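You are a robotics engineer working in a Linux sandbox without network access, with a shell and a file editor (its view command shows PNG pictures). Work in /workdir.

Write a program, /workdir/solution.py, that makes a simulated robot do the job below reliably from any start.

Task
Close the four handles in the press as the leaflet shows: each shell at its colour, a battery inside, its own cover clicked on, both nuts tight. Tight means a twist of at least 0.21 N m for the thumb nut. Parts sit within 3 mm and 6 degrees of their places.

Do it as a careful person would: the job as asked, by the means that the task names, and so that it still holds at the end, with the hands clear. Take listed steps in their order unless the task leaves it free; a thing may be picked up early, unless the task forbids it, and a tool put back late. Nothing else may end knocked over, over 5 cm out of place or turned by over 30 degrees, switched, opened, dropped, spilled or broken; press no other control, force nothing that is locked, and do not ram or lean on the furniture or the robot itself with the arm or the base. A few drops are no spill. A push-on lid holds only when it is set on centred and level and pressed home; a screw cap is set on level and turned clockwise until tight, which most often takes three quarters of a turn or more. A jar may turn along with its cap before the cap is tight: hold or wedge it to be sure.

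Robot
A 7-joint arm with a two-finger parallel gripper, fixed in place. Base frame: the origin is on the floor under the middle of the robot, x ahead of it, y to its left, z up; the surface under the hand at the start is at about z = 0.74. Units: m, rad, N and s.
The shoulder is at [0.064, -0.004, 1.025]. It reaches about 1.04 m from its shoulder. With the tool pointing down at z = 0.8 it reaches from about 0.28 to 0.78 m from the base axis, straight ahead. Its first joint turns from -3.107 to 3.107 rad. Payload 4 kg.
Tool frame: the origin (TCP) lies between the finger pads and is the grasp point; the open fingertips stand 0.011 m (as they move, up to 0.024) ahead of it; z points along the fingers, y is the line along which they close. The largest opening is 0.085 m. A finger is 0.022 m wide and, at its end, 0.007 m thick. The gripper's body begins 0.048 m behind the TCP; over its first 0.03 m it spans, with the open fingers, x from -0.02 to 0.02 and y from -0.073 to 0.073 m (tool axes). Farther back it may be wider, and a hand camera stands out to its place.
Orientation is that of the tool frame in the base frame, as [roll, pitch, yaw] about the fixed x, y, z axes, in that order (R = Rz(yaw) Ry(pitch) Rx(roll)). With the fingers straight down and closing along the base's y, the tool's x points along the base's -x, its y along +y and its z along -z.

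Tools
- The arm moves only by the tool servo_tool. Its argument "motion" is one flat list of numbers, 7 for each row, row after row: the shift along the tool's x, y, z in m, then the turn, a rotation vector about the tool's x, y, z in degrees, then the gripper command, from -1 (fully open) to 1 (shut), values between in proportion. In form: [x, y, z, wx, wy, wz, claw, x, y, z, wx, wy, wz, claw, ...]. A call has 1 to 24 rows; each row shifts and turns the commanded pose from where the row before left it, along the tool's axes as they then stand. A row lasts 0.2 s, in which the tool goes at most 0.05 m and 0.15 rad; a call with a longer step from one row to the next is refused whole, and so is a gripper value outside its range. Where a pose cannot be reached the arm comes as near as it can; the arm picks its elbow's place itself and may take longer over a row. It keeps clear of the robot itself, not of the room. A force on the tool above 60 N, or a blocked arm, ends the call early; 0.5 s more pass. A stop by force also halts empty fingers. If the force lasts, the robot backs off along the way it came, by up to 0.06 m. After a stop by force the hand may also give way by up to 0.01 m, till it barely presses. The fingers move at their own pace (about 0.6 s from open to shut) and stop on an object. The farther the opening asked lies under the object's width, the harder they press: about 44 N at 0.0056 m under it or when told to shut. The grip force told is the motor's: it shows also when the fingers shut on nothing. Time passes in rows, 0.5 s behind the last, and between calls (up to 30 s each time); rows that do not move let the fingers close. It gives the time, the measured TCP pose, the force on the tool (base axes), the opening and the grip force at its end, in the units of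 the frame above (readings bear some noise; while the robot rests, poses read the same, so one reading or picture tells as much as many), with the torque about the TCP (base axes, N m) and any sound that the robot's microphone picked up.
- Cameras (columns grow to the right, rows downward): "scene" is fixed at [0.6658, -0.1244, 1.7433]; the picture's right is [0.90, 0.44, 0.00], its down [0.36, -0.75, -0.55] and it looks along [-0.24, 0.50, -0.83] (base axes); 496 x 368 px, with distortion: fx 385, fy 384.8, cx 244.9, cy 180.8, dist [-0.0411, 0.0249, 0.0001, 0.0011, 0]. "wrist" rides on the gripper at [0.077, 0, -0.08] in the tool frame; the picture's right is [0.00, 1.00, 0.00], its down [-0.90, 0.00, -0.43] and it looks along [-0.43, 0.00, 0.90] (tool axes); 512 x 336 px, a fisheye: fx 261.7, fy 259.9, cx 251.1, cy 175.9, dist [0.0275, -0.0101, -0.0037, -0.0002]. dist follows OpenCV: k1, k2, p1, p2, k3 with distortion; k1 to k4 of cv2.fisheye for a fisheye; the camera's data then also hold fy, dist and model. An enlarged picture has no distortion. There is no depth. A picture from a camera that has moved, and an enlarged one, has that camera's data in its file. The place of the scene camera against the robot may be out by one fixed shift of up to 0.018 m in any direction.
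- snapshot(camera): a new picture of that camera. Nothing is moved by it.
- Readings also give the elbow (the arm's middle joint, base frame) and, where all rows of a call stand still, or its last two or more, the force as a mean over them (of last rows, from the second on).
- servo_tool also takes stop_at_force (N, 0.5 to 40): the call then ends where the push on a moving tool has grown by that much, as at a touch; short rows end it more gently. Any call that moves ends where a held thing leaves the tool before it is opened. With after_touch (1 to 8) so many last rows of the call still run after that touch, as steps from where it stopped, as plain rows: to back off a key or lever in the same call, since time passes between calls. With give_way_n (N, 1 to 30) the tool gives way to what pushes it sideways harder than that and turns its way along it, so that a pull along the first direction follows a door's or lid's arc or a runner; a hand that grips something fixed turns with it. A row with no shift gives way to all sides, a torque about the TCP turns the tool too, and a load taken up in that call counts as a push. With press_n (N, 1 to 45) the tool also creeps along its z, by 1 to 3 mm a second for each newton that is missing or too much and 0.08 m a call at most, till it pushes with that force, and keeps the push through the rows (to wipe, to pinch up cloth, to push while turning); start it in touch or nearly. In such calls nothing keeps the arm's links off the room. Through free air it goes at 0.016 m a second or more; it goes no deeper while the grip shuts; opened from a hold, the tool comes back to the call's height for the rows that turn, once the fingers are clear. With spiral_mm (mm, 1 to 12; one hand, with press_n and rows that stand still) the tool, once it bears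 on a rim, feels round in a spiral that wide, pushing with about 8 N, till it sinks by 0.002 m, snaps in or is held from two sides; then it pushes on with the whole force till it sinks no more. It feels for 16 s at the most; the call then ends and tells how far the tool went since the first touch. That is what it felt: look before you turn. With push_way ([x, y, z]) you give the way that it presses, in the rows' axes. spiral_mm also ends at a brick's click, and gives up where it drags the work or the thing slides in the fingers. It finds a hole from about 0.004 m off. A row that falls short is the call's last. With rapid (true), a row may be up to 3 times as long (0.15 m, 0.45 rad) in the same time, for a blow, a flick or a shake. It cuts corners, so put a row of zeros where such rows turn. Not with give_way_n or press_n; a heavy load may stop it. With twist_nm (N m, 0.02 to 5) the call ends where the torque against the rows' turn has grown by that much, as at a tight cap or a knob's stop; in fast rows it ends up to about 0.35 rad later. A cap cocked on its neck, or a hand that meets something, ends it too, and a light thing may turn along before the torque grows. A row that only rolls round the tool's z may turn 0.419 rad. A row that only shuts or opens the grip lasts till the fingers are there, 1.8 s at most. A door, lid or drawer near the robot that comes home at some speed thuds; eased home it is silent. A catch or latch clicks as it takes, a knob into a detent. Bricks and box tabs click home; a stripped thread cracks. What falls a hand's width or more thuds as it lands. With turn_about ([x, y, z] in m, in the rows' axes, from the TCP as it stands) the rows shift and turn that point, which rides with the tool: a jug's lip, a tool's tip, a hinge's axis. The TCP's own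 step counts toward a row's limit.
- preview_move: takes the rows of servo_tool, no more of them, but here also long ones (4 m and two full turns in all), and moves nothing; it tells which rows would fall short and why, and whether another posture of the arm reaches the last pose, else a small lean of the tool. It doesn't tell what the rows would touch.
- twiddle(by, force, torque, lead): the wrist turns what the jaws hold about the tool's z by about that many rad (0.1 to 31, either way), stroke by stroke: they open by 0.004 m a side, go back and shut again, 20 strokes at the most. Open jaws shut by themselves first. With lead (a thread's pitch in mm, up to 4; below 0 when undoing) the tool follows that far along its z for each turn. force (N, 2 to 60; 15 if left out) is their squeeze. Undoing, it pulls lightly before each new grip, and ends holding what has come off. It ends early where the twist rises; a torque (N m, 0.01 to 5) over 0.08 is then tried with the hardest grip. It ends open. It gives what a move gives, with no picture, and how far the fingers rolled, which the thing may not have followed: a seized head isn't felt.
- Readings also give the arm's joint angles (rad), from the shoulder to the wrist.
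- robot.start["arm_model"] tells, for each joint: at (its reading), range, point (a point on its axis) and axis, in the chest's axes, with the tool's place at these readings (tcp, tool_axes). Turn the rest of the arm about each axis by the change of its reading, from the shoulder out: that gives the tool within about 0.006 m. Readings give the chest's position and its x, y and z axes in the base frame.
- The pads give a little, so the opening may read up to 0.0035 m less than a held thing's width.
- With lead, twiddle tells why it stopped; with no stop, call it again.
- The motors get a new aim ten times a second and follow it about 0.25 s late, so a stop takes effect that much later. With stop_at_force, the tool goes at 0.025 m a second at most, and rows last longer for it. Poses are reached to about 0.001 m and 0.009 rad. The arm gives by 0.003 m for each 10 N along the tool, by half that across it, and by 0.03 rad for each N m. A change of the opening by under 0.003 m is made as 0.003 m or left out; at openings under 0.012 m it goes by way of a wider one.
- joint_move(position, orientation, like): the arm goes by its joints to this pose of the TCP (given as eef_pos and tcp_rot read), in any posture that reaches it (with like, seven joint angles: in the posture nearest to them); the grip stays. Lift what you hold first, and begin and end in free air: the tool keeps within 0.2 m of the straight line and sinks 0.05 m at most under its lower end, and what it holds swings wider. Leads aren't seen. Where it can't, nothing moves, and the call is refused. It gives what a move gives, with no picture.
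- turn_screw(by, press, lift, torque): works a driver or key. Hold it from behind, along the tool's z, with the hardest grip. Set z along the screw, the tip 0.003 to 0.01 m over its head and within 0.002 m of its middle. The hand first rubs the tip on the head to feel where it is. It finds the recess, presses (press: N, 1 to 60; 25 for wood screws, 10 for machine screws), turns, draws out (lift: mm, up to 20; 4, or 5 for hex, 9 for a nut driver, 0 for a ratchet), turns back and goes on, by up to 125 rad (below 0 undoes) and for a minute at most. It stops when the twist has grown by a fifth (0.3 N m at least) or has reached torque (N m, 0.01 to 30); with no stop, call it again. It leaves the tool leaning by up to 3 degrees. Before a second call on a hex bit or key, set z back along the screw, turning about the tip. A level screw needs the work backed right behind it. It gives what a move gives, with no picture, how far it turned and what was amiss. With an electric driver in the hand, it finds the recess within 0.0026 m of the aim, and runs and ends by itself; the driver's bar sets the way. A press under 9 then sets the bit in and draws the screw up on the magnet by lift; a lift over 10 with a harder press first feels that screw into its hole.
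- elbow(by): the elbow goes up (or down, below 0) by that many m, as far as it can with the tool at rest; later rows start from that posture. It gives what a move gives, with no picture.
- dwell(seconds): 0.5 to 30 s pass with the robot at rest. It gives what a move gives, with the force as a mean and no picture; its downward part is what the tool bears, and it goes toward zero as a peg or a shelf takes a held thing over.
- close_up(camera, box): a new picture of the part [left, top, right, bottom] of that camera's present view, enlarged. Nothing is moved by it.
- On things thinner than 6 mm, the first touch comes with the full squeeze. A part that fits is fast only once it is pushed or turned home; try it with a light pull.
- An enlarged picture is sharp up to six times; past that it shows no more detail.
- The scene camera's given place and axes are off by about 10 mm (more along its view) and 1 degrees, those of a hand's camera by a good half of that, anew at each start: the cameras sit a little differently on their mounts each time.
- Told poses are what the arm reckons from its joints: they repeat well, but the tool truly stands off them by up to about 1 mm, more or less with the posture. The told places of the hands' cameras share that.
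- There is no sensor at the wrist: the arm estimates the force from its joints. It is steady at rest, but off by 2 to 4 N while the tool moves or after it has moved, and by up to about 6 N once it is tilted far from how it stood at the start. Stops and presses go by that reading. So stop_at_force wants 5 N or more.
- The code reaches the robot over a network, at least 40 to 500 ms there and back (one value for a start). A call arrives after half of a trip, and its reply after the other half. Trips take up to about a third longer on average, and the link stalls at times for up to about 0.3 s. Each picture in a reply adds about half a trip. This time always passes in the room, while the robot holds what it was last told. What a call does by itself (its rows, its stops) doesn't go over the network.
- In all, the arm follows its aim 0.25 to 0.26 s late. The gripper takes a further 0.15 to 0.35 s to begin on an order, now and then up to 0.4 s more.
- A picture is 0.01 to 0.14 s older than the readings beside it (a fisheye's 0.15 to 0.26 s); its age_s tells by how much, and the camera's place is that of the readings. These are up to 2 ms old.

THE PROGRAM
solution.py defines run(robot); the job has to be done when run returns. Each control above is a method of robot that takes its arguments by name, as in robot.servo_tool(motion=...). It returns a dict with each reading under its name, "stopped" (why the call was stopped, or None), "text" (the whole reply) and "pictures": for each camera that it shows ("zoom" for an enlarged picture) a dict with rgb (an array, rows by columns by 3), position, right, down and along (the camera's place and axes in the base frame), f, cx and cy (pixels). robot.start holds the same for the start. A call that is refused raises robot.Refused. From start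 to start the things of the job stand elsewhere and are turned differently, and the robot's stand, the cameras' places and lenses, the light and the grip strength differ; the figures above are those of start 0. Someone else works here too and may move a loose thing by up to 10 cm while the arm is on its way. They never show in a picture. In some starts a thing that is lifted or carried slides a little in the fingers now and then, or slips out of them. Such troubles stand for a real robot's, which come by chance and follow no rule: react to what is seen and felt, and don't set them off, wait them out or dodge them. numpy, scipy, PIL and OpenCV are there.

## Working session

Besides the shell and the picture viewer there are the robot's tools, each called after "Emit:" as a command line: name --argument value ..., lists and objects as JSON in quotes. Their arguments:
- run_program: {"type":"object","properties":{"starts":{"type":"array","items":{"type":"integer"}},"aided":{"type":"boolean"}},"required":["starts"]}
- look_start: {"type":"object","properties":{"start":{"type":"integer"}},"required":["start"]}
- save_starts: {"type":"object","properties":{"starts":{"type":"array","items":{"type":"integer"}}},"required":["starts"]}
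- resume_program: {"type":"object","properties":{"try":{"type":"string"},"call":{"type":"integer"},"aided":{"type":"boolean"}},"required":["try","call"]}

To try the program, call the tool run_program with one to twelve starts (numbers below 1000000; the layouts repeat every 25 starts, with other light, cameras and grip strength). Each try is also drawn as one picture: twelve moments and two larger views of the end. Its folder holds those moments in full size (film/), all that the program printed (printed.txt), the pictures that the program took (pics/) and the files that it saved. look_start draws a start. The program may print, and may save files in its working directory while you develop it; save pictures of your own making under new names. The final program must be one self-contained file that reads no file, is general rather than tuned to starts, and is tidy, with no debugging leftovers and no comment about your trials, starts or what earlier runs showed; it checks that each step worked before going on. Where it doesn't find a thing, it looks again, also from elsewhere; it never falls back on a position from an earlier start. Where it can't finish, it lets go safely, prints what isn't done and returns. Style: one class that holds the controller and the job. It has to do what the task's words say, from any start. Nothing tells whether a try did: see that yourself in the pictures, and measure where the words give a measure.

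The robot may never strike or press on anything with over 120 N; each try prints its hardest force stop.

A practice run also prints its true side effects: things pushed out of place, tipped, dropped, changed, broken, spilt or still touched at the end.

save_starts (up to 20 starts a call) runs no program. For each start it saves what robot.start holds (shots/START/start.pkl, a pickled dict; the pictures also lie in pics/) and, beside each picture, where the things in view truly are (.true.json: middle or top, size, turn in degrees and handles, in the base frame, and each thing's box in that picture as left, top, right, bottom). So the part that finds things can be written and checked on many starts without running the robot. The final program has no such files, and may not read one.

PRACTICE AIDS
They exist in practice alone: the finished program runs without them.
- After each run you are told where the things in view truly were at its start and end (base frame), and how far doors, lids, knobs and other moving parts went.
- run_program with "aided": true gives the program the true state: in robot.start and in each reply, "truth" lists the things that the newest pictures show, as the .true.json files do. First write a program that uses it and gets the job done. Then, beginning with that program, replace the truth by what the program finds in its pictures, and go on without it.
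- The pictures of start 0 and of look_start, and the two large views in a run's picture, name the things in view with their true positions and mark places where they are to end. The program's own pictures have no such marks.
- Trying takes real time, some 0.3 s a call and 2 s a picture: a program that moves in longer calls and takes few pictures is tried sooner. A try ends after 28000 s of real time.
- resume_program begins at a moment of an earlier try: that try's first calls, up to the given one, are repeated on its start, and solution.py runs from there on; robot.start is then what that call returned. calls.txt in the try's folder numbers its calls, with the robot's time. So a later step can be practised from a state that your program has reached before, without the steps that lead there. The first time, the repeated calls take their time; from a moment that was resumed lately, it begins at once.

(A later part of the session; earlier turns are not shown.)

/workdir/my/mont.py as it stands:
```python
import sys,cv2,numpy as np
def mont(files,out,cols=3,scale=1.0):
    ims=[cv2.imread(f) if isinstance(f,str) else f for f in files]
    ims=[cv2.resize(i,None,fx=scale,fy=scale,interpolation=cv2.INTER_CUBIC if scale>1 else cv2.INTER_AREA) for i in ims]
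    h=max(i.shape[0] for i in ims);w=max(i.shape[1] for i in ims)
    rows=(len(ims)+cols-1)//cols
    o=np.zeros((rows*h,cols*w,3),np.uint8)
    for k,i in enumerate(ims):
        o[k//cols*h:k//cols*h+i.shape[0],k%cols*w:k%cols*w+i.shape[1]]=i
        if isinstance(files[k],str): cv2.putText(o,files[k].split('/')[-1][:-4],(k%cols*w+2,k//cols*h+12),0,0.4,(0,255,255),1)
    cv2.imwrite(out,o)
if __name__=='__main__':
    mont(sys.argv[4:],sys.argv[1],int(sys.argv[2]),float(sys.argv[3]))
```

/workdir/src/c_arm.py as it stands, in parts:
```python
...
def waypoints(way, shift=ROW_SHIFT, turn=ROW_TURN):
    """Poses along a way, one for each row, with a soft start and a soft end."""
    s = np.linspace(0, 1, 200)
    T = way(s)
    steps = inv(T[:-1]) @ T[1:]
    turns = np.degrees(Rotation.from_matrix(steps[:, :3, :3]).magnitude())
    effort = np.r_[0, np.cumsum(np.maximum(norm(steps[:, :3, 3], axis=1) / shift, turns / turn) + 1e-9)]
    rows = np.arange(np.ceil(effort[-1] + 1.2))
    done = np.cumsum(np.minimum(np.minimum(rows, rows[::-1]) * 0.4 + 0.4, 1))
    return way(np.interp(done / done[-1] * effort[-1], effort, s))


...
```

Emit:
run_program --starts '[0,1,3,4,9,10]'

```text
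start 0: the program ran to its end; ended at 27 s after 15 calls; force stops 0; side effects: none; picture: runs/009_start0/film.png
truly, at the start (base frame, m): pink handle shell middle [0.37, 0.768, 0.754], turned 104.0 degrees; battery pack middle [0.279, 0.455, 0.752], turned 18.0 degrees; green handle shell middle [0.215, 0.639, 0.754], turned 34.0 degrees; battery pack middle [0.332, 0.409, 0.752], turned 53.0 degrees; yellow handle shell middle [0.226, 0.834, 0.754], turned 105.0 degrees; battery pack middle [0.402, 0.368, 0.752], turned -133.0 degrees; blue handle shell middle [0.126, 0.551, 0.754], turned -88.0 degrees; battery pack middle [0.465, 0.281, 0.752], turned 61.0 degrees; clamp bar middle [0.276, 0.317, 0.748], turned -46.0 degrees; pink handle cover middle [0.58, 0.158, 0.756], turned 45.0 degrees; green handle cover middle [0.683, 0.26, 0.756], turned 45.0 degrees; yellow handle cover middle [0.527, 0.212, 0.756], turned 45.0 degrees; blue handle cover middle [0.629, 0.314, 0.756], turned 45.0 degrees; thumb nut middle [0.115, 0.748, 0.748], turned -132.0 degrees; thumb nut middle [0.88, 0.256, 0.748], turned 2.0 degrees; cover rest middle [0.606, 0.237, 0.746], turned -45.0 degrees
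truly, at the end (base frame, m): pink handle shell middle [0.37, 0.768, 0.754], turned 104.0 degrees; battery pack middle [0.279, 0.455, 0.752], turned 18.0 degrees; green handle shell middle [0.215, 0.639, 0.754], turned 34.0 degrees; battery pack middle [0.332, 0.409, 0.752], turned 53.0 degrees; yellow handle shell middle [0.226, 0.834, 0.754], turned 105.0 degrees; battery pack middle [0.402, 0.368, 0.752], turned -133.0 degrees; blue handle shell middle [0.126, 0.551, 0.754], turned -88.0 degrees; battery pack middle [0.465, 0.281, 0.752], turned 61.0 degrees; clamp bar middle [0.276, 0.317, 0.748], turned -46.0 degrees; pink handle cover middle [0.58, 0.158, 0.756], turned 45.0 degrees; green handle cover middle [0.683, 0.26, 0.756], turned 45.0 degrees; yellow handle cover middle [0.527, 0.212, 0.756], turned 45.0 degrees; blue handle cover middle [0.629, 0.314, 0.756], turned 45.0 degrees; thumb nut middle [0.115, 0.748, 0.748], turned -132.0 degrees; thumb nut middle [0.88, 0.256, 0.748], turned 2.0 degrees
True
over 8.7 5 [ 0.35  0.02 -0.32  0.11 -0.1  -0.06] [ 0.01 -0.    0.02  0.   -0.01 -0.    0.02] None
0.9369369369369369 [445.44 472.99 747.01  -0.06   0.43  45.46]
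right 12.2 8 [ 0.29  0.42  0.28 -0.01 -0.1  -0.04] [ 0.11  0.    0.18  0.   -0.11  0.    0.09] None
c1 15.1 11 [-0.4  -0.43  0.14  0.21 -0.   -0.01] [ 0.13  0.01  0.27  0.01 -0.21  0.02  0.14] None
c2 18.3 13 [ 0.29 -0.63 -0.48 -0.09 -0.08 -0.01] [-0.02  0.   -0.01 -0.    0.01 -0.   -0.01] None
c3 20.9 15 [ 0.7  -0.92 -0.19 -0.08 -0.1   0.17] [-0.02  0.   -0.04 -0.    0.03  0.   -0.01] None
c4 24.1 17 [ 0.46  0.11 -0.76 -0.03  0.11  0.05] [-0.12  0.02 -0.25 -0.01  0.2   0.01 -0.12] None
left 27.0 19 [ 0.13 -0.01  0.03 -0.1   0.18 -0.18] [-0.08  0.01 -0.14 -0.    0.1   0.   -0.06] None

start 1: the program ran to its end; ended at 24 s after 15 calls; force stops 0; side effects: none; picture: runs/009_start1/film.png
truly, at the start (base frame, m): pink handle shell middle [0.252, 0.599, 0.754], turned 29.0 degrees; battery pack middle [0.248, 0.421, 0.752], turned -26.0 degrees; green handle shell middle [0.165, 0.488, 0.754], turned -77.0 degrees; battery pack middle [0.324, 0.382, 0.752], turned 53.0 degrees; yellow handle shell middle [0.253, 0.735, 0.754], turned 62.0 degrees; battery pack middle [0.383, 0.324, 0.752], turned 47.0 degrees; blue handle shell middle [0.077, 0.662, 0.754], turned 166.0 degrees; battery pack middle [0.455, 0.217, 0.752], turned -59.0 degrees; clamp bar middle [0.19, 0.344, 0.748], turned -43.0 degrees; pink handle cover middle [0.597, 0.126, 0.756], turned 43.0 degrees; green handle cover middle [0.702, 0.224, 0.756], turned 43.0 degrees; yellow handle cover middle [0.545, 0.182, 0.756], turned 43.0 degrees; blue handle cover middle [0.65, 0.28, 0.756], turned 43.0 degrees; thumb nut middle [0.141, 0.763, 0.748], turned -151.0 degrees; thumb nut middle [0.609, 0.008, 0.748], turned 14.0 degrees
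truly, at the end (base frame, m): pink handle shell middle [0.252, 0.599, 0.754], turned 29.0 degrees; battery pack middle [0.248, 0.421, 0.752], turned -26.0 degrees; green handle shell middle [0.165, 0.488, 0.754], turned -77.0 degrees; battery pack middle [0.324, 0.382, 0.752], turned 53.0 degrees; yellow handle shell middle [0.253, 0.735, 0.754], turned 62.0 degrees; battery pack middle [0.383, 0.324, 0.752], turned 47.0 degrees; blue handle shell middle [0.077, 0.662, 0.754], turned 166.0 degrees; battery pack middle [0.455, 0.217, 0.752], turned -59.0 degrees; clamp bar middle [0.19, 0.344, 0.748], turned -43.0 degrees; pink handle cover middle [0.597, 0.126, 0.756], turned 43.0 degrees; green handle cover middle [0.702, 0.224, 0.756], turned 43.0 degrees; yellow handle cover middle [0.545, 0.182, 0.756], turned 43.0 degrees; blue handle cover middle [0.65, 0.28, 0.756], turned 43.0 degrees; thumb nut middle [0.141, 0.763, 0.748], turned -151.0 degrees; thumb nut middle [0.609, 0.008, 0.748], turned 14.0 degrees; leaflet middle [0.564, 0.629, 0.873], turned -50.0 degrees
True
over 6.5 5 [ 0.52  0.24 -0.54 -0.06  0.13 -0.12] [ 0.01  0.    0.02 -0.   -0.01  0.    0.01] None
0.946969696969697 [451.38 406.24 757.47  -0.33   0.76  45.17]
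right 9.7 7 [ 0.4   0.32  0.46  0.1  -0.22 -0.05] [ 0.12 -0.    0.18  0.01 -0.11  0.    0.08] None
c1 12.5 9 [ 0.03 -0.45  0.09  0.03  0.    0.1 ] [ 0.14  0.01  0.26  0.01 -0.2   0.02  0.15] None
c2 15.5 11 [-0.01 -0.48 -0.9  -0.22 -0.02  0.04] [-0.01  0.   -0.01 -0.    0.02  0.   -0.02] None
c3 17.9 13 [-0.05 -0.05 -0.17 -0.07 -0.1   0.23] [-0.03  0.   -0.06 -0.    0.04  0.   -0.03] None
c4 20.9 15 [-0.29 -0.44 -0.51  0.09 -0.11  0.03] [-0.17  0.03 -0.31 -0.01  0.24  0.02 -0.17] None
left 23.7 17 [-0.33  0.06 -0.67  0.06 -0.1   0.13] [-0.15  0.02 -0.23 -0.01  0.14  0.01 -0.11] None

start 3: the program ran to its end; ended at 31 s after 15 calls; force stops 0; side effects: none; picture: runs/009_start3/film.png
truly, at the start (base frame, m): pink handle shell middle [0.375, 0.588, 0.754], turned -96.0 degrees; battery pack middle [0.184, 0.43, 0.752], turned -134.0 degrees; green handle shell middle [0.281, 0.484, 0.754], turned 12.0 degrees; battery pack middle [0.504, 0.286, 0.752], turned -41.0 degrees; yellow handle shell middle [0.257, 0.657, 0.754], turned 8.0 degrees; battery pack middle [0.376, 0.321, 0.752], turned -60.0 degrees; blue handle shell middle [0.126, 0.555, 0.754], turned -137.0 degrees; battery pack middle [0.545, 0.082, 0.752], turned 145.0 degrees; clamp bar middle [0.371, 0.241, 0.748], turned -42.0 degrees; pink handle cover middle [0.674, 0.121, 0.756], turned 41.0 degrees; green handle cover middle [0.782, 0.216, 0.756], turned 41.0 degrees; yellow handle cover middle [0.623, 0.178, 0.756], turned 41.0 degrees; blue handle cover middle [0.732, 0.273, 0.756], turned 41.0 degrees; thumb nut middle [0.195, 0.79, 0.748], turned 48.0 degrees; thumb nut middle [0.863, 0.132, 0.748], turned 16.0 degrees
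truly, at the end (base frame, m): pink handle shell middle [0.375, 0.588, 0.754], turned -96.0 degrees; battery pack middle [0.184, 0.43, 0.752], turned -134.0 degrees; green handle shell middle [0.281, 0.484, 0.754], turned 12.0 degrees; battery pack middle [0.504, 0.286, 0.752], turned -41.0 degrees; yellow handle shell middle [0.257, 0.657, 0.754], turned 8.0 degrees; battery pack middle [0.376, 0.321, 0.752], turned -60.0 degrees; blue handle shell middle [0.126, 0.555, 0.754], turned -137.0 degrees; battery pack middle [0.545, 0.082, 0.752], turned 145.0 degrees; clamp bar middle [0.371, 0.241, 0.748], turned -42.0 degrees; pink handle cover middle [0.674, 0.121, 0.756], turned 41.0 degrees; green handle cover middle [0.782, 0.216, 0.756], turned 41.0 degrees; yellow handle cover middle [0.623, 0.178, 0.756], turned 41.0 degrees; blue handle cover middle [0.732, 0.273, 0.756], turned 41.0 degrees; thumb nut middle [0.195, 0.79, 0.748], turned 48.0 degrees; thumb nut middle [0.863, 0.132, 0.748], turned 16.0 degrees
True
over 10.5 6 [-0.15  0.1  -0.04 -0.11 -0.1   0.07] [-0.02 -0.   -0.02  0.    0.01 -0.   -0.01] None
0.9452411994784876 [521.18 401.38 747.55  -1.17  -0.06  45.25]
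right 14.1 9 [ 0.36  0.41 -0.01 -0.09  0.01  0.01] [ 0.05 -0.    0.1   0.01 -0.07  0.    0.05] None
c1 17.4 11 [-0.55 -0.06  0.14 -0.03  0.11  0.02] [ 0.1  -0.    0.22  0.01 -0.18  0.01  0.11] None
c2 20.8 13 [-0.21 -0.57 -0.49 -0.23 -0.02  0.05] [-0.02 -0.   -0.02  0.    0.03 -0.   -0.02] None
c3 23.7 15 [-0.19 -0.31  0.29  0.2  -0.1  -0.12] [-0.03 -0.   -0.06  0.    0.05 -0.   -0.03] None
c4 27.1 17 [-0.21 -0.06 -0.16  0.09 -0.11 -0.27] [-0.14  0.02 -0.3  -0.    0.24  0.01 -0.15] None
left 30.4 19 [ 0.18  0.22 -0.37 -0.04  0.01 -0.2 ] [-0.13  0.01 -0.21 -0.    0.14  0.   -0.1 ] None

start 4: the program ran to its end; ended at 26 s after 15 calls; force stops 0; side effects: none; picture: runs/009_start4/film.png
truly, at the start (base frame, m): pink handle shell middle [0.321, 0.664, 0.754], turned 29.0 degrees; battery pack middle [0.071, 0.457, 0.752], turned -75.0 degrees; green handle shell middle [0.159, 0.564, 0.754], turned 45.0 degrees; battery pack middle [0.5, 0.521, 0.752], turned -89.0 degrees; yellow handle shell middle [0.198, 0.725, 0.754], turned -91.0 degrees; battery pack middle [0.443, 0.155, 0.752], turned 69.0 degrees; blue handle shell middle [0.031, 0.686, 0.754], turned -146.0 degrees; battery pack middle [0.562, 0.013, 0.752], turned 136.0 degrees; clamp bar middle [0.277, 0.327, 0.748], turned -36.0 degrees; pink handle cover middle [0.588, 0.177, 0.756], turned 46.0 degrees; green handle cover middle [0.687, 0.28, 0.756], turned 46.0 degrees; yellow handle cover middle [0.533, 0.229, 0.756], turned 46.0 degrees; blue handle cover middle [0.633, 0.333, 0.756], turned 46.0 degrees; thumb nut middle [0.091, 0.758, 0.748], turned -131.0 degrees; thumb nut middle [0.68, 0.037, 0.748], turned 44.0 degrees
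truly, at the end (base frame, m): pink handle shell middle [0.321, 0.664, 0.754], turned 29.0 degrees; battery pack middle [0.071, 0.457, 0.752], turned -75.0 degrees; green handle shell middle [0.159, 0.564, 0.754], turned 45.0 degrees; battery pack middle [0.5, 0.521, 0.752], turned -89.0 degrees; yellow handle shell middle [0.198, 0.725, 0.754], turned -91.0 degrees; battery pack middle [0.443, 0.155, 0.752], turned 69.0 degrees; blue handle shell middle [0.031, 0.686, 0.754], turned -146.0 degrees; battery pack middle [0.562, 0.013, 0.752], turned 136.0 degrees; clamp bar middle [0.277, 0.327, 0.748], turned -36.0 degrees; pink handle cover middle [0.588, 0.177, 0.756], turned 46.0 degrees; green handle cover middle [0.687, 0.28, 0.756], turned 46.0 degrees; yellow handle cover middle [0.533, 0.229, 0.756], turned 46.0 degrees; blue handle cover middle [0.633, 0.333, 0.756], turned 46.0 degrees; thumb nut middle [0.091, 0.758, 0.748], turned -131.0 degrees; thumb nut middle [0.68, 0.037, 0.748], turned 44.0 degrees
True
over 8.4 5 [-0.22  0.29  0.14 -0.05  0.01  0.09] [-0.   -0.    0.    0.   -0.    0.    0.01] None
0.9395465994962217 [416.09 445.65 754.5    0.03   0.08  44.92]
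right 11.7 8 [-0.16  0.11 -0.25 -0.06 -0.22 -0.11] [ 0.12 -0.    0.18  0.   -0.09  0.    0.08] None
c1 14.4 11 [-0.34  0.16  0.14  0.21  0.    0.07] [ 0.13  0.    0.24  0.01 -0.18  0.01  0.14] None
c2 17.4 12 [ 0.08 -0.7  -0.58 -0.08  0.1   0.1 ] [-0.03 -0.   -0.03  0.    0.06 -0.   -0.05] None
c3 19.8 14 [-0.06 -0.57  0.08 -0.01 -0.04  0.26] [-0.03 -0.   -0.05  0.    0.04 -0.   -0.02] None
c4 22.8 16 [-0.09 -0.08  0.14 -0.21 -0.    0.08] [-0.16  0.02 -0.3  -0.01  0.24  0.02 -0.16] None
left 25.6 18 [-0.29  0.22  0.33 -0.06  0.13  0.08] [-0.12  0.01 -0.21 -0.    0.14  0.01 -0.1 ] None

start 9: the program crashed; ended at 18 s after 10 calls; force stops 0; side effects: none; picture: runs/009_start9/film.png
truly, at the start (base frame, m): pink handle shell middle [0.222, 0.622, 0.754], turned -135.0 degrees; battery pack middle [0.211, 0.467, 0.752], turned 46.0 degrees; green handle shell middle [0.118, 0.563, 0.754], turned 107.0 degrees; battery pack middle [0.265, 0.397, 0.752], turned 38.0 degrees; yellow handle shell middle [0.262, 0.822, 0.754], turned -155.0 degrees; battery pack middle [0.492, 0.533, 0.752], turned 131.0 degrees; blue handle shell middle [0.074, 0.697, 0.754], turned 28.0 degrees; battery pack middle [0.338, 0.329, 0.752], turned -41.0 degrees; clamp bar middle [0.267, 0.291, 0.748], turned -44.0 degrees; pink handle cover middle [0.524, 0.207, 0.756], turned 43.0 degrees; green handle cover middle [0.629, 0.306, 0.756], turned 43.0 degrees; yellow handle cover middle [0.472, 0.263, 0.756], turned 43.0 degrees; blue handle cover middle [0.577, 0.361, 0.756], turned 43.0 degrees; thumb nut middle [0.16, 0.86, 0.748], turned 15.0 degrees; thumb nut middle [0.721, 0.225, 0.748], turned -147.0 degrees; cover rest middle [0.551, 0.285, 0.746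], turned -47.0 degrees
truly, at the end (base frame, m): pink handle shell middle [0.222, 0.622, 0.754], turned -135.0 degrees; battery pack middle [0.211, 0.467, 0.752], turned 46.0 degrees; green handle shell middle [0.118, 0.563, 0.754], turned 107.0 degrees; battery pack middle [0.265, 0.397, 0.752], turned 38.0 degrees; yellow handle shell middle [0.262, 0.822, 0.754], turned -155.0 degrees; battery pack middle [0.492, 0.533, 0.752], turned 131.0 degrees; blue handle shell middle [0.074, 0.697, 0.754], turned 28.0 degrees; battery pack middle [0.338, 0.329, 0.752], turned -41.0 degrees; clamp bar middle [0.267, 0.291, 0.748], turned -44.0 degrees; pink handle cover middle [0.524, 0.207, 0.756], turned 43.0 degrees; green handle cover middle [0.629, 0.306, 0.756], turned 43.0 degrees; yellow handle cover middle [0.472, 0.263, 0.756], turned 43.0 degrees; blue handle cover middle [0.577, 0.361, 0.756], turned 43.0 degrees; thumb nut middle [0.16, 0.86, 0.748], turned 15.0 degrees; thumb nut middle [0.721, 0.225, 0.748], turned -147.0 degrees; cover rest middle [0.551, 0.285, 0.746], turned -47.0 degrees
True
over 7.9 5 [ 0.21 -0.23 -0.15 -0.21 -0.1  -0.  ] [-0.02 -0.   -0.02 -0.01  0.01  0.01 -0.  ] None
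0.22181818181818183 [402.08 381.43 771.03  -0.48   0.55 132.84]
right 11.3 9 [-0.06  0.25  0.34 -0.26 -0.12 -0.17] [ 0.01 -0.    0.05 -0.01 -0.04  0.01  0.02] None
c1 14.3 11 [ 0.07  0.23 -0.16  0.09 -0.   -0.04] [ 0.12 -0.    0.23  0.   -0.17  0.02  0.13] None
c2 17.3 13 [-0.25 -0.04 -0.4   0.19  0.1   0.16] [-0.03 -0.01 -0.04 -0.    0.09  0.01 -0.08] None
Traceback (most recent call last):
  File "solution.py", line 655, in run
    T=j.viewpoint(j.press@pose(x,y),d,turn,pitch,roll);j.travel(T);shot(tag)
                                                       ~~~~~~~~^^^
  File "solution.py", line 593, in travel
    stopped = self.servo(waypoints(best[1]), rest=2)
  File "solution.py", line 540, in servo
    self.state = self.robot.servo_tool(motion=np.ravel(rows[first:first + 24]).tolist(), **options)
                 ~~~~~~~~~~~~~~~~~~~~~^^^^^^^^^^^^^^^^^^^^^^^^^^^^^^^^^^^^^^^^^^^^^^^^^^^^^^^^^^^^^
Refused: row 3 steps farther than a row can; nothing moved

start 10: the program ran to its end; ended at 27 s after 15 calls; force stops 0; side effects: none; picture: runs/009_start10/film.png
truly, at the start (base frame, m): pink handle shell middle [0.374, 0.608, 0.754], turned 48.0 degrees; battery pack middle [0.208, 0.642, 0.752], turned 13.0 degrees; green handle shell middle [0.276, 0.486, 0.754], turned -95.0 degrees; battery pack middle [0.353, 0.388, 0.752], turned 15.0 degrees; yellow handle shell middle [0.415, 0.715, 0.754], turned -60.0 degrees; battery pack middle [0.434, 0.324, 0.752], turned -104.0 degrees; blue handle shell middle [0.117, 0.567, 0.754], turned 114.0 degrees; battery pack middle [0.522, 0.224, 0.752], turned -98.0 degrees; clamp bar middle [0.348, 0.265, 0.748], turned 130.0 degrees; pink handle cover middle [0.663, 0.086, 0.756], turned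 45.0 degrees; green handle cover middle [0.765, 0.188, 0.756], turned 45.0 degrees; yellow handle cover middle [0.609, 0.14, 0.756], turned 45.0 degrees; blue handle cover middle [0.711, 0.242, 0.756], turned 45.0 degrees; thumb nut middle [0.223, 0.771, 0.748], turned 148.0 degrees; thumb nut middle [0.681, -0.023, 0.748], turned -37.0 degrees; cover rest middle [0.688, 0.165, 0.746], turned -45.0 degrees
truly, at the end (base frame, m): pink handle shell middle [0.374, 0.608, 0.754], turned 48.0 degrees; battery pack middle [0.208, 0.642, 0.752], turned 13.0 degrees; green handle shell middle [0.276, 0.486, 0.754], turned -95.0 degrees; battery pack middle [0.353, 0.388, 0.752], turned 15.0 degrees; yellow handle shell middle [0.415, 0.715, 0.754], turned -60.0 degrees; battery pack middle [0.434, 0.324, 0.752], turned -104.0 degrees; blue handle shell middle [0.117, 0.567, 0.754], turned 114.0 degrees; battery pack middle [0.522, 0.224, 0.752], turned -98.0 degrees; clamp bar middle [0.348, 0.265, 0.748], turned 130.0 degrees; pink handle cover middle [0.663, 0.086, 0.756], turned 45.0 degrees; green handle cover middle [0.765, 0.188, 0.756], turned 45.0 degrees; yellow handle cover middle [0.609, 0.14, 0.756], turned 45.0 degrees; blue handle cover middle [0.711, 0.242, 0.756], turned 45.0 degrees; thumb nut middle [0.223, 0.771, 0.748], turned 148.0 degrees; thumb nut middle [0.681, -0.023, 0.748], turned -37.0 degrees
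True
over 9.2 6 [ 0.37  0.25  0.66 -0.23 -0.1   0.08] [-0.02 -0.   -0.03  0.01  0.01 -0.   -0.01] None
0.9366106080206986 [514.16 405.99 742.48   0.34   0.4   44.86]
right 12.7 9 [-0.07  0.39  0.13  0.18  0.01  0.11] [ 0.06 -0.    0.11  0.01 -0.07  0.    0.05] None
c1 15.6 11 [-0.14  0.34  0.19 -0.03  0.23 -0.23] [ 0.12 -0.    0.25  0.02 -0.2   0.01  0.13] None
c2 18.6 13 [-0.31  0.21 -0.27 -0.07 -0.08 -0.04] [-0.02 -0.   -0.02  0.    0.03 -0.   -0.03] None
c3 21.1 15 [ 0.03  0.02  0.22 -0.07  0.07  0.2 ] [-0.03 -0.   -0.05  0.01  0.04 -0.01 -0.02] None
c4 24.1 17 [ 0.18 -0.1   0.09  0.09 -0.23 -0.07] [-0.14  0.02 -0.29 -0.    0.23  0.01 -0.15] None
left 26.9 20 [-0.4  -0.2   0.04 -0.18 -0.1  -0.1 ] [-0.12  0.01 -0.2   0.    0.13  0.   -0.09] None
```

```bash
cd /workdir; sed -i 's/effort\[-1\] + 1.2/effort[-1] + 1.6/' src/c_arm.py; ls runs/009_start9/pics; python3 my/mont.py my/m.png 4 0.95 runs/009_start0/pics/00{1,2,3,4,5,6,7}_wrist.png runs/009_start9/pics/001_wrist.png runs/009_start{1,3,4,10}/pics/007_wrist.png runs/009_start{1,3,4,10}/pics/002_wrist.png
```

```text
000_scene.json
000_scene.png
000_wrist.json
000_wrist.png
004_wrist.json
004_wrist.png
006_wrist.json
006_wrist.png
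009_wrist.json
009_wrist.png
011_wrist.json
011_wrist.png[ WARN:0@0.008] global loadsave.cpp:275 findDecoder imread_('runs/009_start0/pics/001_wrist.png'): can't open/read file: check file path/integrity
[ WARN:0@0.009] global loadsave.cpp:275 findDecoder imread_('runs/009_start0/pics/002_wrist.png'): can't open/read file: check file path/integrity
[ WARN:0@0.009] global loadsave.cpp:275 findDecoder imread_('runs/009_start0/pics/003_wrist.png'): can't open/read file: check file path/integrity
[ WARN:0@0.015] global loadsave.cpp:275 findDecoder imread_('runs/009_start0/pics/005_wrist.png'): can't open/read file: check file path/integrity
[ WARN:0@0.021] global loadsave.cpp:275 findDecoder imread_('runs/009_start0/pics/007_wrist.png'): can't open/read file: check file path/integrity
[ WARN:0@0.021] global loadsave.cpp:275 findDecoder imread_('runs/009_start9/pics/001_wrist.png'): can't open/read file: check file path/integrity
[ WARN:0@0.021] global loadsave.cpp:275 findDecoder imread_('runs/009_start1/pics/007_wrist.png'): can't open/read file: check file path/integrity
[ WARN:0@0.021] global loadsave.cpp:275 findDecoder imread_('runs/009_start3/pics/007_wrist.png'): can't open/read file: check file path/integrity
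[ WARN:0@0.021] global loadsave.cpp:275 findDecoder imread_('runs/009_start4/pics/007_wrist.png'): can't open/read file: check file path/integrity
[ WARN:0@0.021] global loadsave.cpp:275 findDecoder imread_('runs/009_start10/pics/007_wrist.png'): can't open/read file: check file path/integrity
[ WARN:0@0.021] global loadsave.cpp:275 findDecoder imread_('runs/009_start1/pics/002_wrist.png'): can't open/read file: check file path/integrity
[ WARN:0@0.021] global loadsave.cpp:275 findDecoder imread_('runs/009_start3/pics/002_wrist.png'): can't open/read file: check file path/integrity
[ WARN:0@0.021] global loadsave.cpp:275 findDecoder imread_('runs/009_start4/pics/002_wrist.png'): can't open/read file: check file path/integrity
[ WARN:0@0.021] global loadsave.cpp:275 findDecoder imread_('runs/009_start10/pics/002_wrist.png'): can't open/read file: check file path/integrity
Traceback (most recent call last):
  File "/workdir/my/mont.py", line 13, in <module>
    mont(sys.argv[4:],sys.argv[1],int(sys.argv[2]),float(sys.argv[3]))
    ~~~~^^^^^^^^^^^^^^^^^^^^^^^^^^^^^^^^^^^^^^^^^^^^^^^^^^^^^^^^^^^^^^
  File "/workdir/my/mont.py", line 4, in mont
    ims=[cv2.resize(i,None,fx=scale,fy=scale,interpolation=cv2.INTER_CUBIC if scale>1 else cv2.INTER_AREA) for i in ims]
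         ~~~~~~~~~~^^^^^^^^^^^^^^^^^^^^^^^^^^^^^^^^^^^^^^^^^^^^^^^^^^^^^^^^^^^^^^^^^^^^^^^^^^^^^^^^^^^^^^^
cv2.error: OpenCV(4.12.0) /io/opencv/modules/imgproc/src/resize.cpp:4208: error: (-215:Assertion failed) !ssize.empty() in function 'resize'
```

View /workdir/my/m.png

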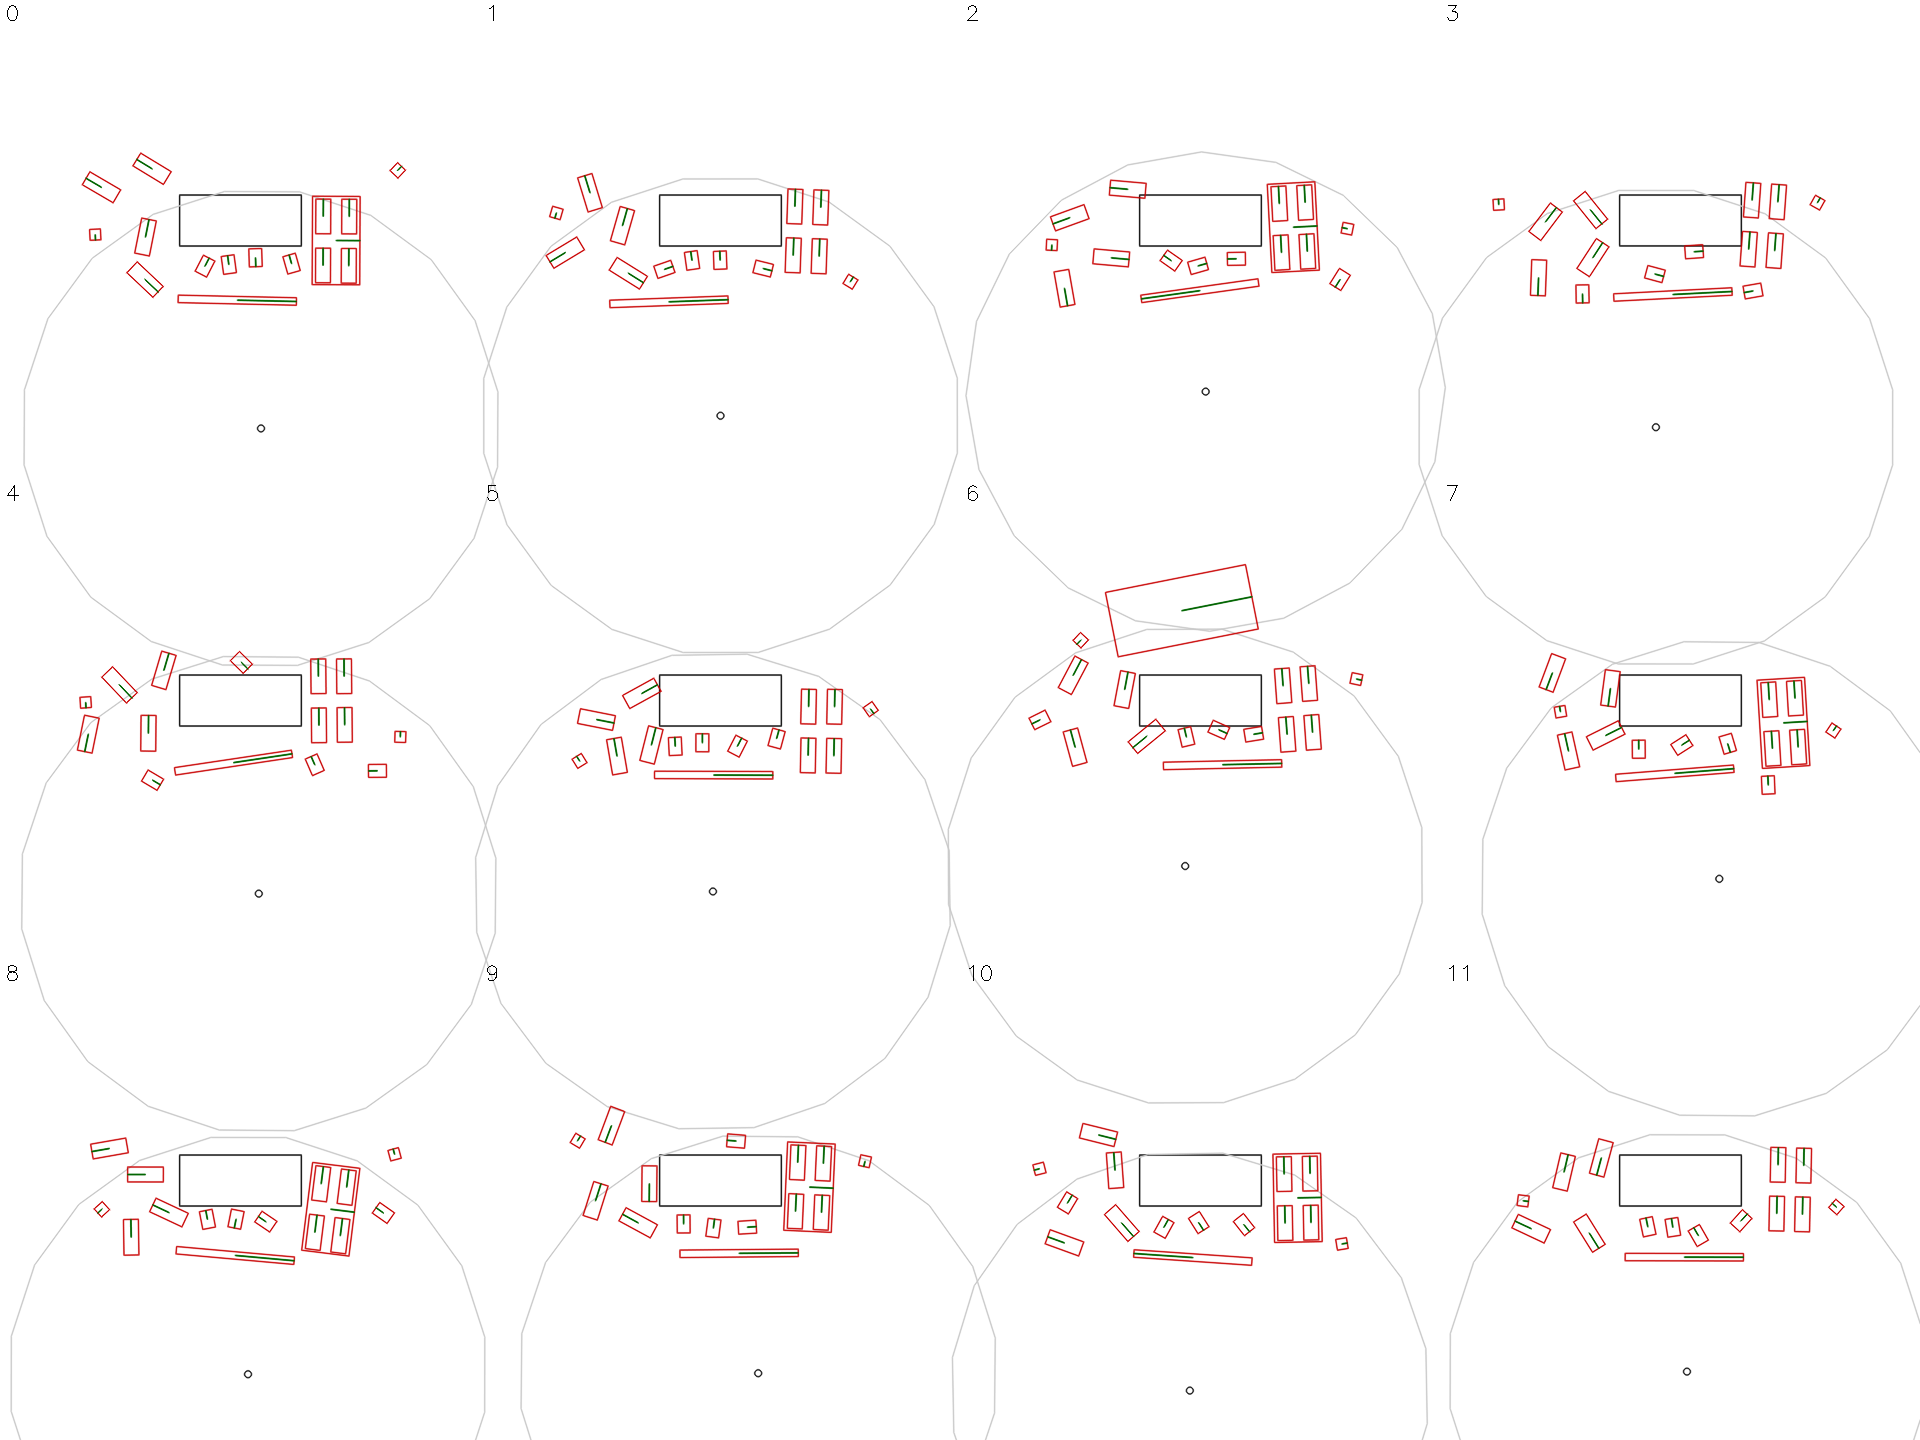

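```bash
cd /workdir; f(){ ls runs/009_start$1/pics/*wrist.png | sed -n "$2p"; }; python3 my/mont.py my/m.png 4 0.95 $(f 0 2,8) $(f 9 2) $(for s in 1 3 4 10; do f $s 8; done) $(for s in 1 3 4 10; do f $s 3; done)
```

```text
(no output)
```

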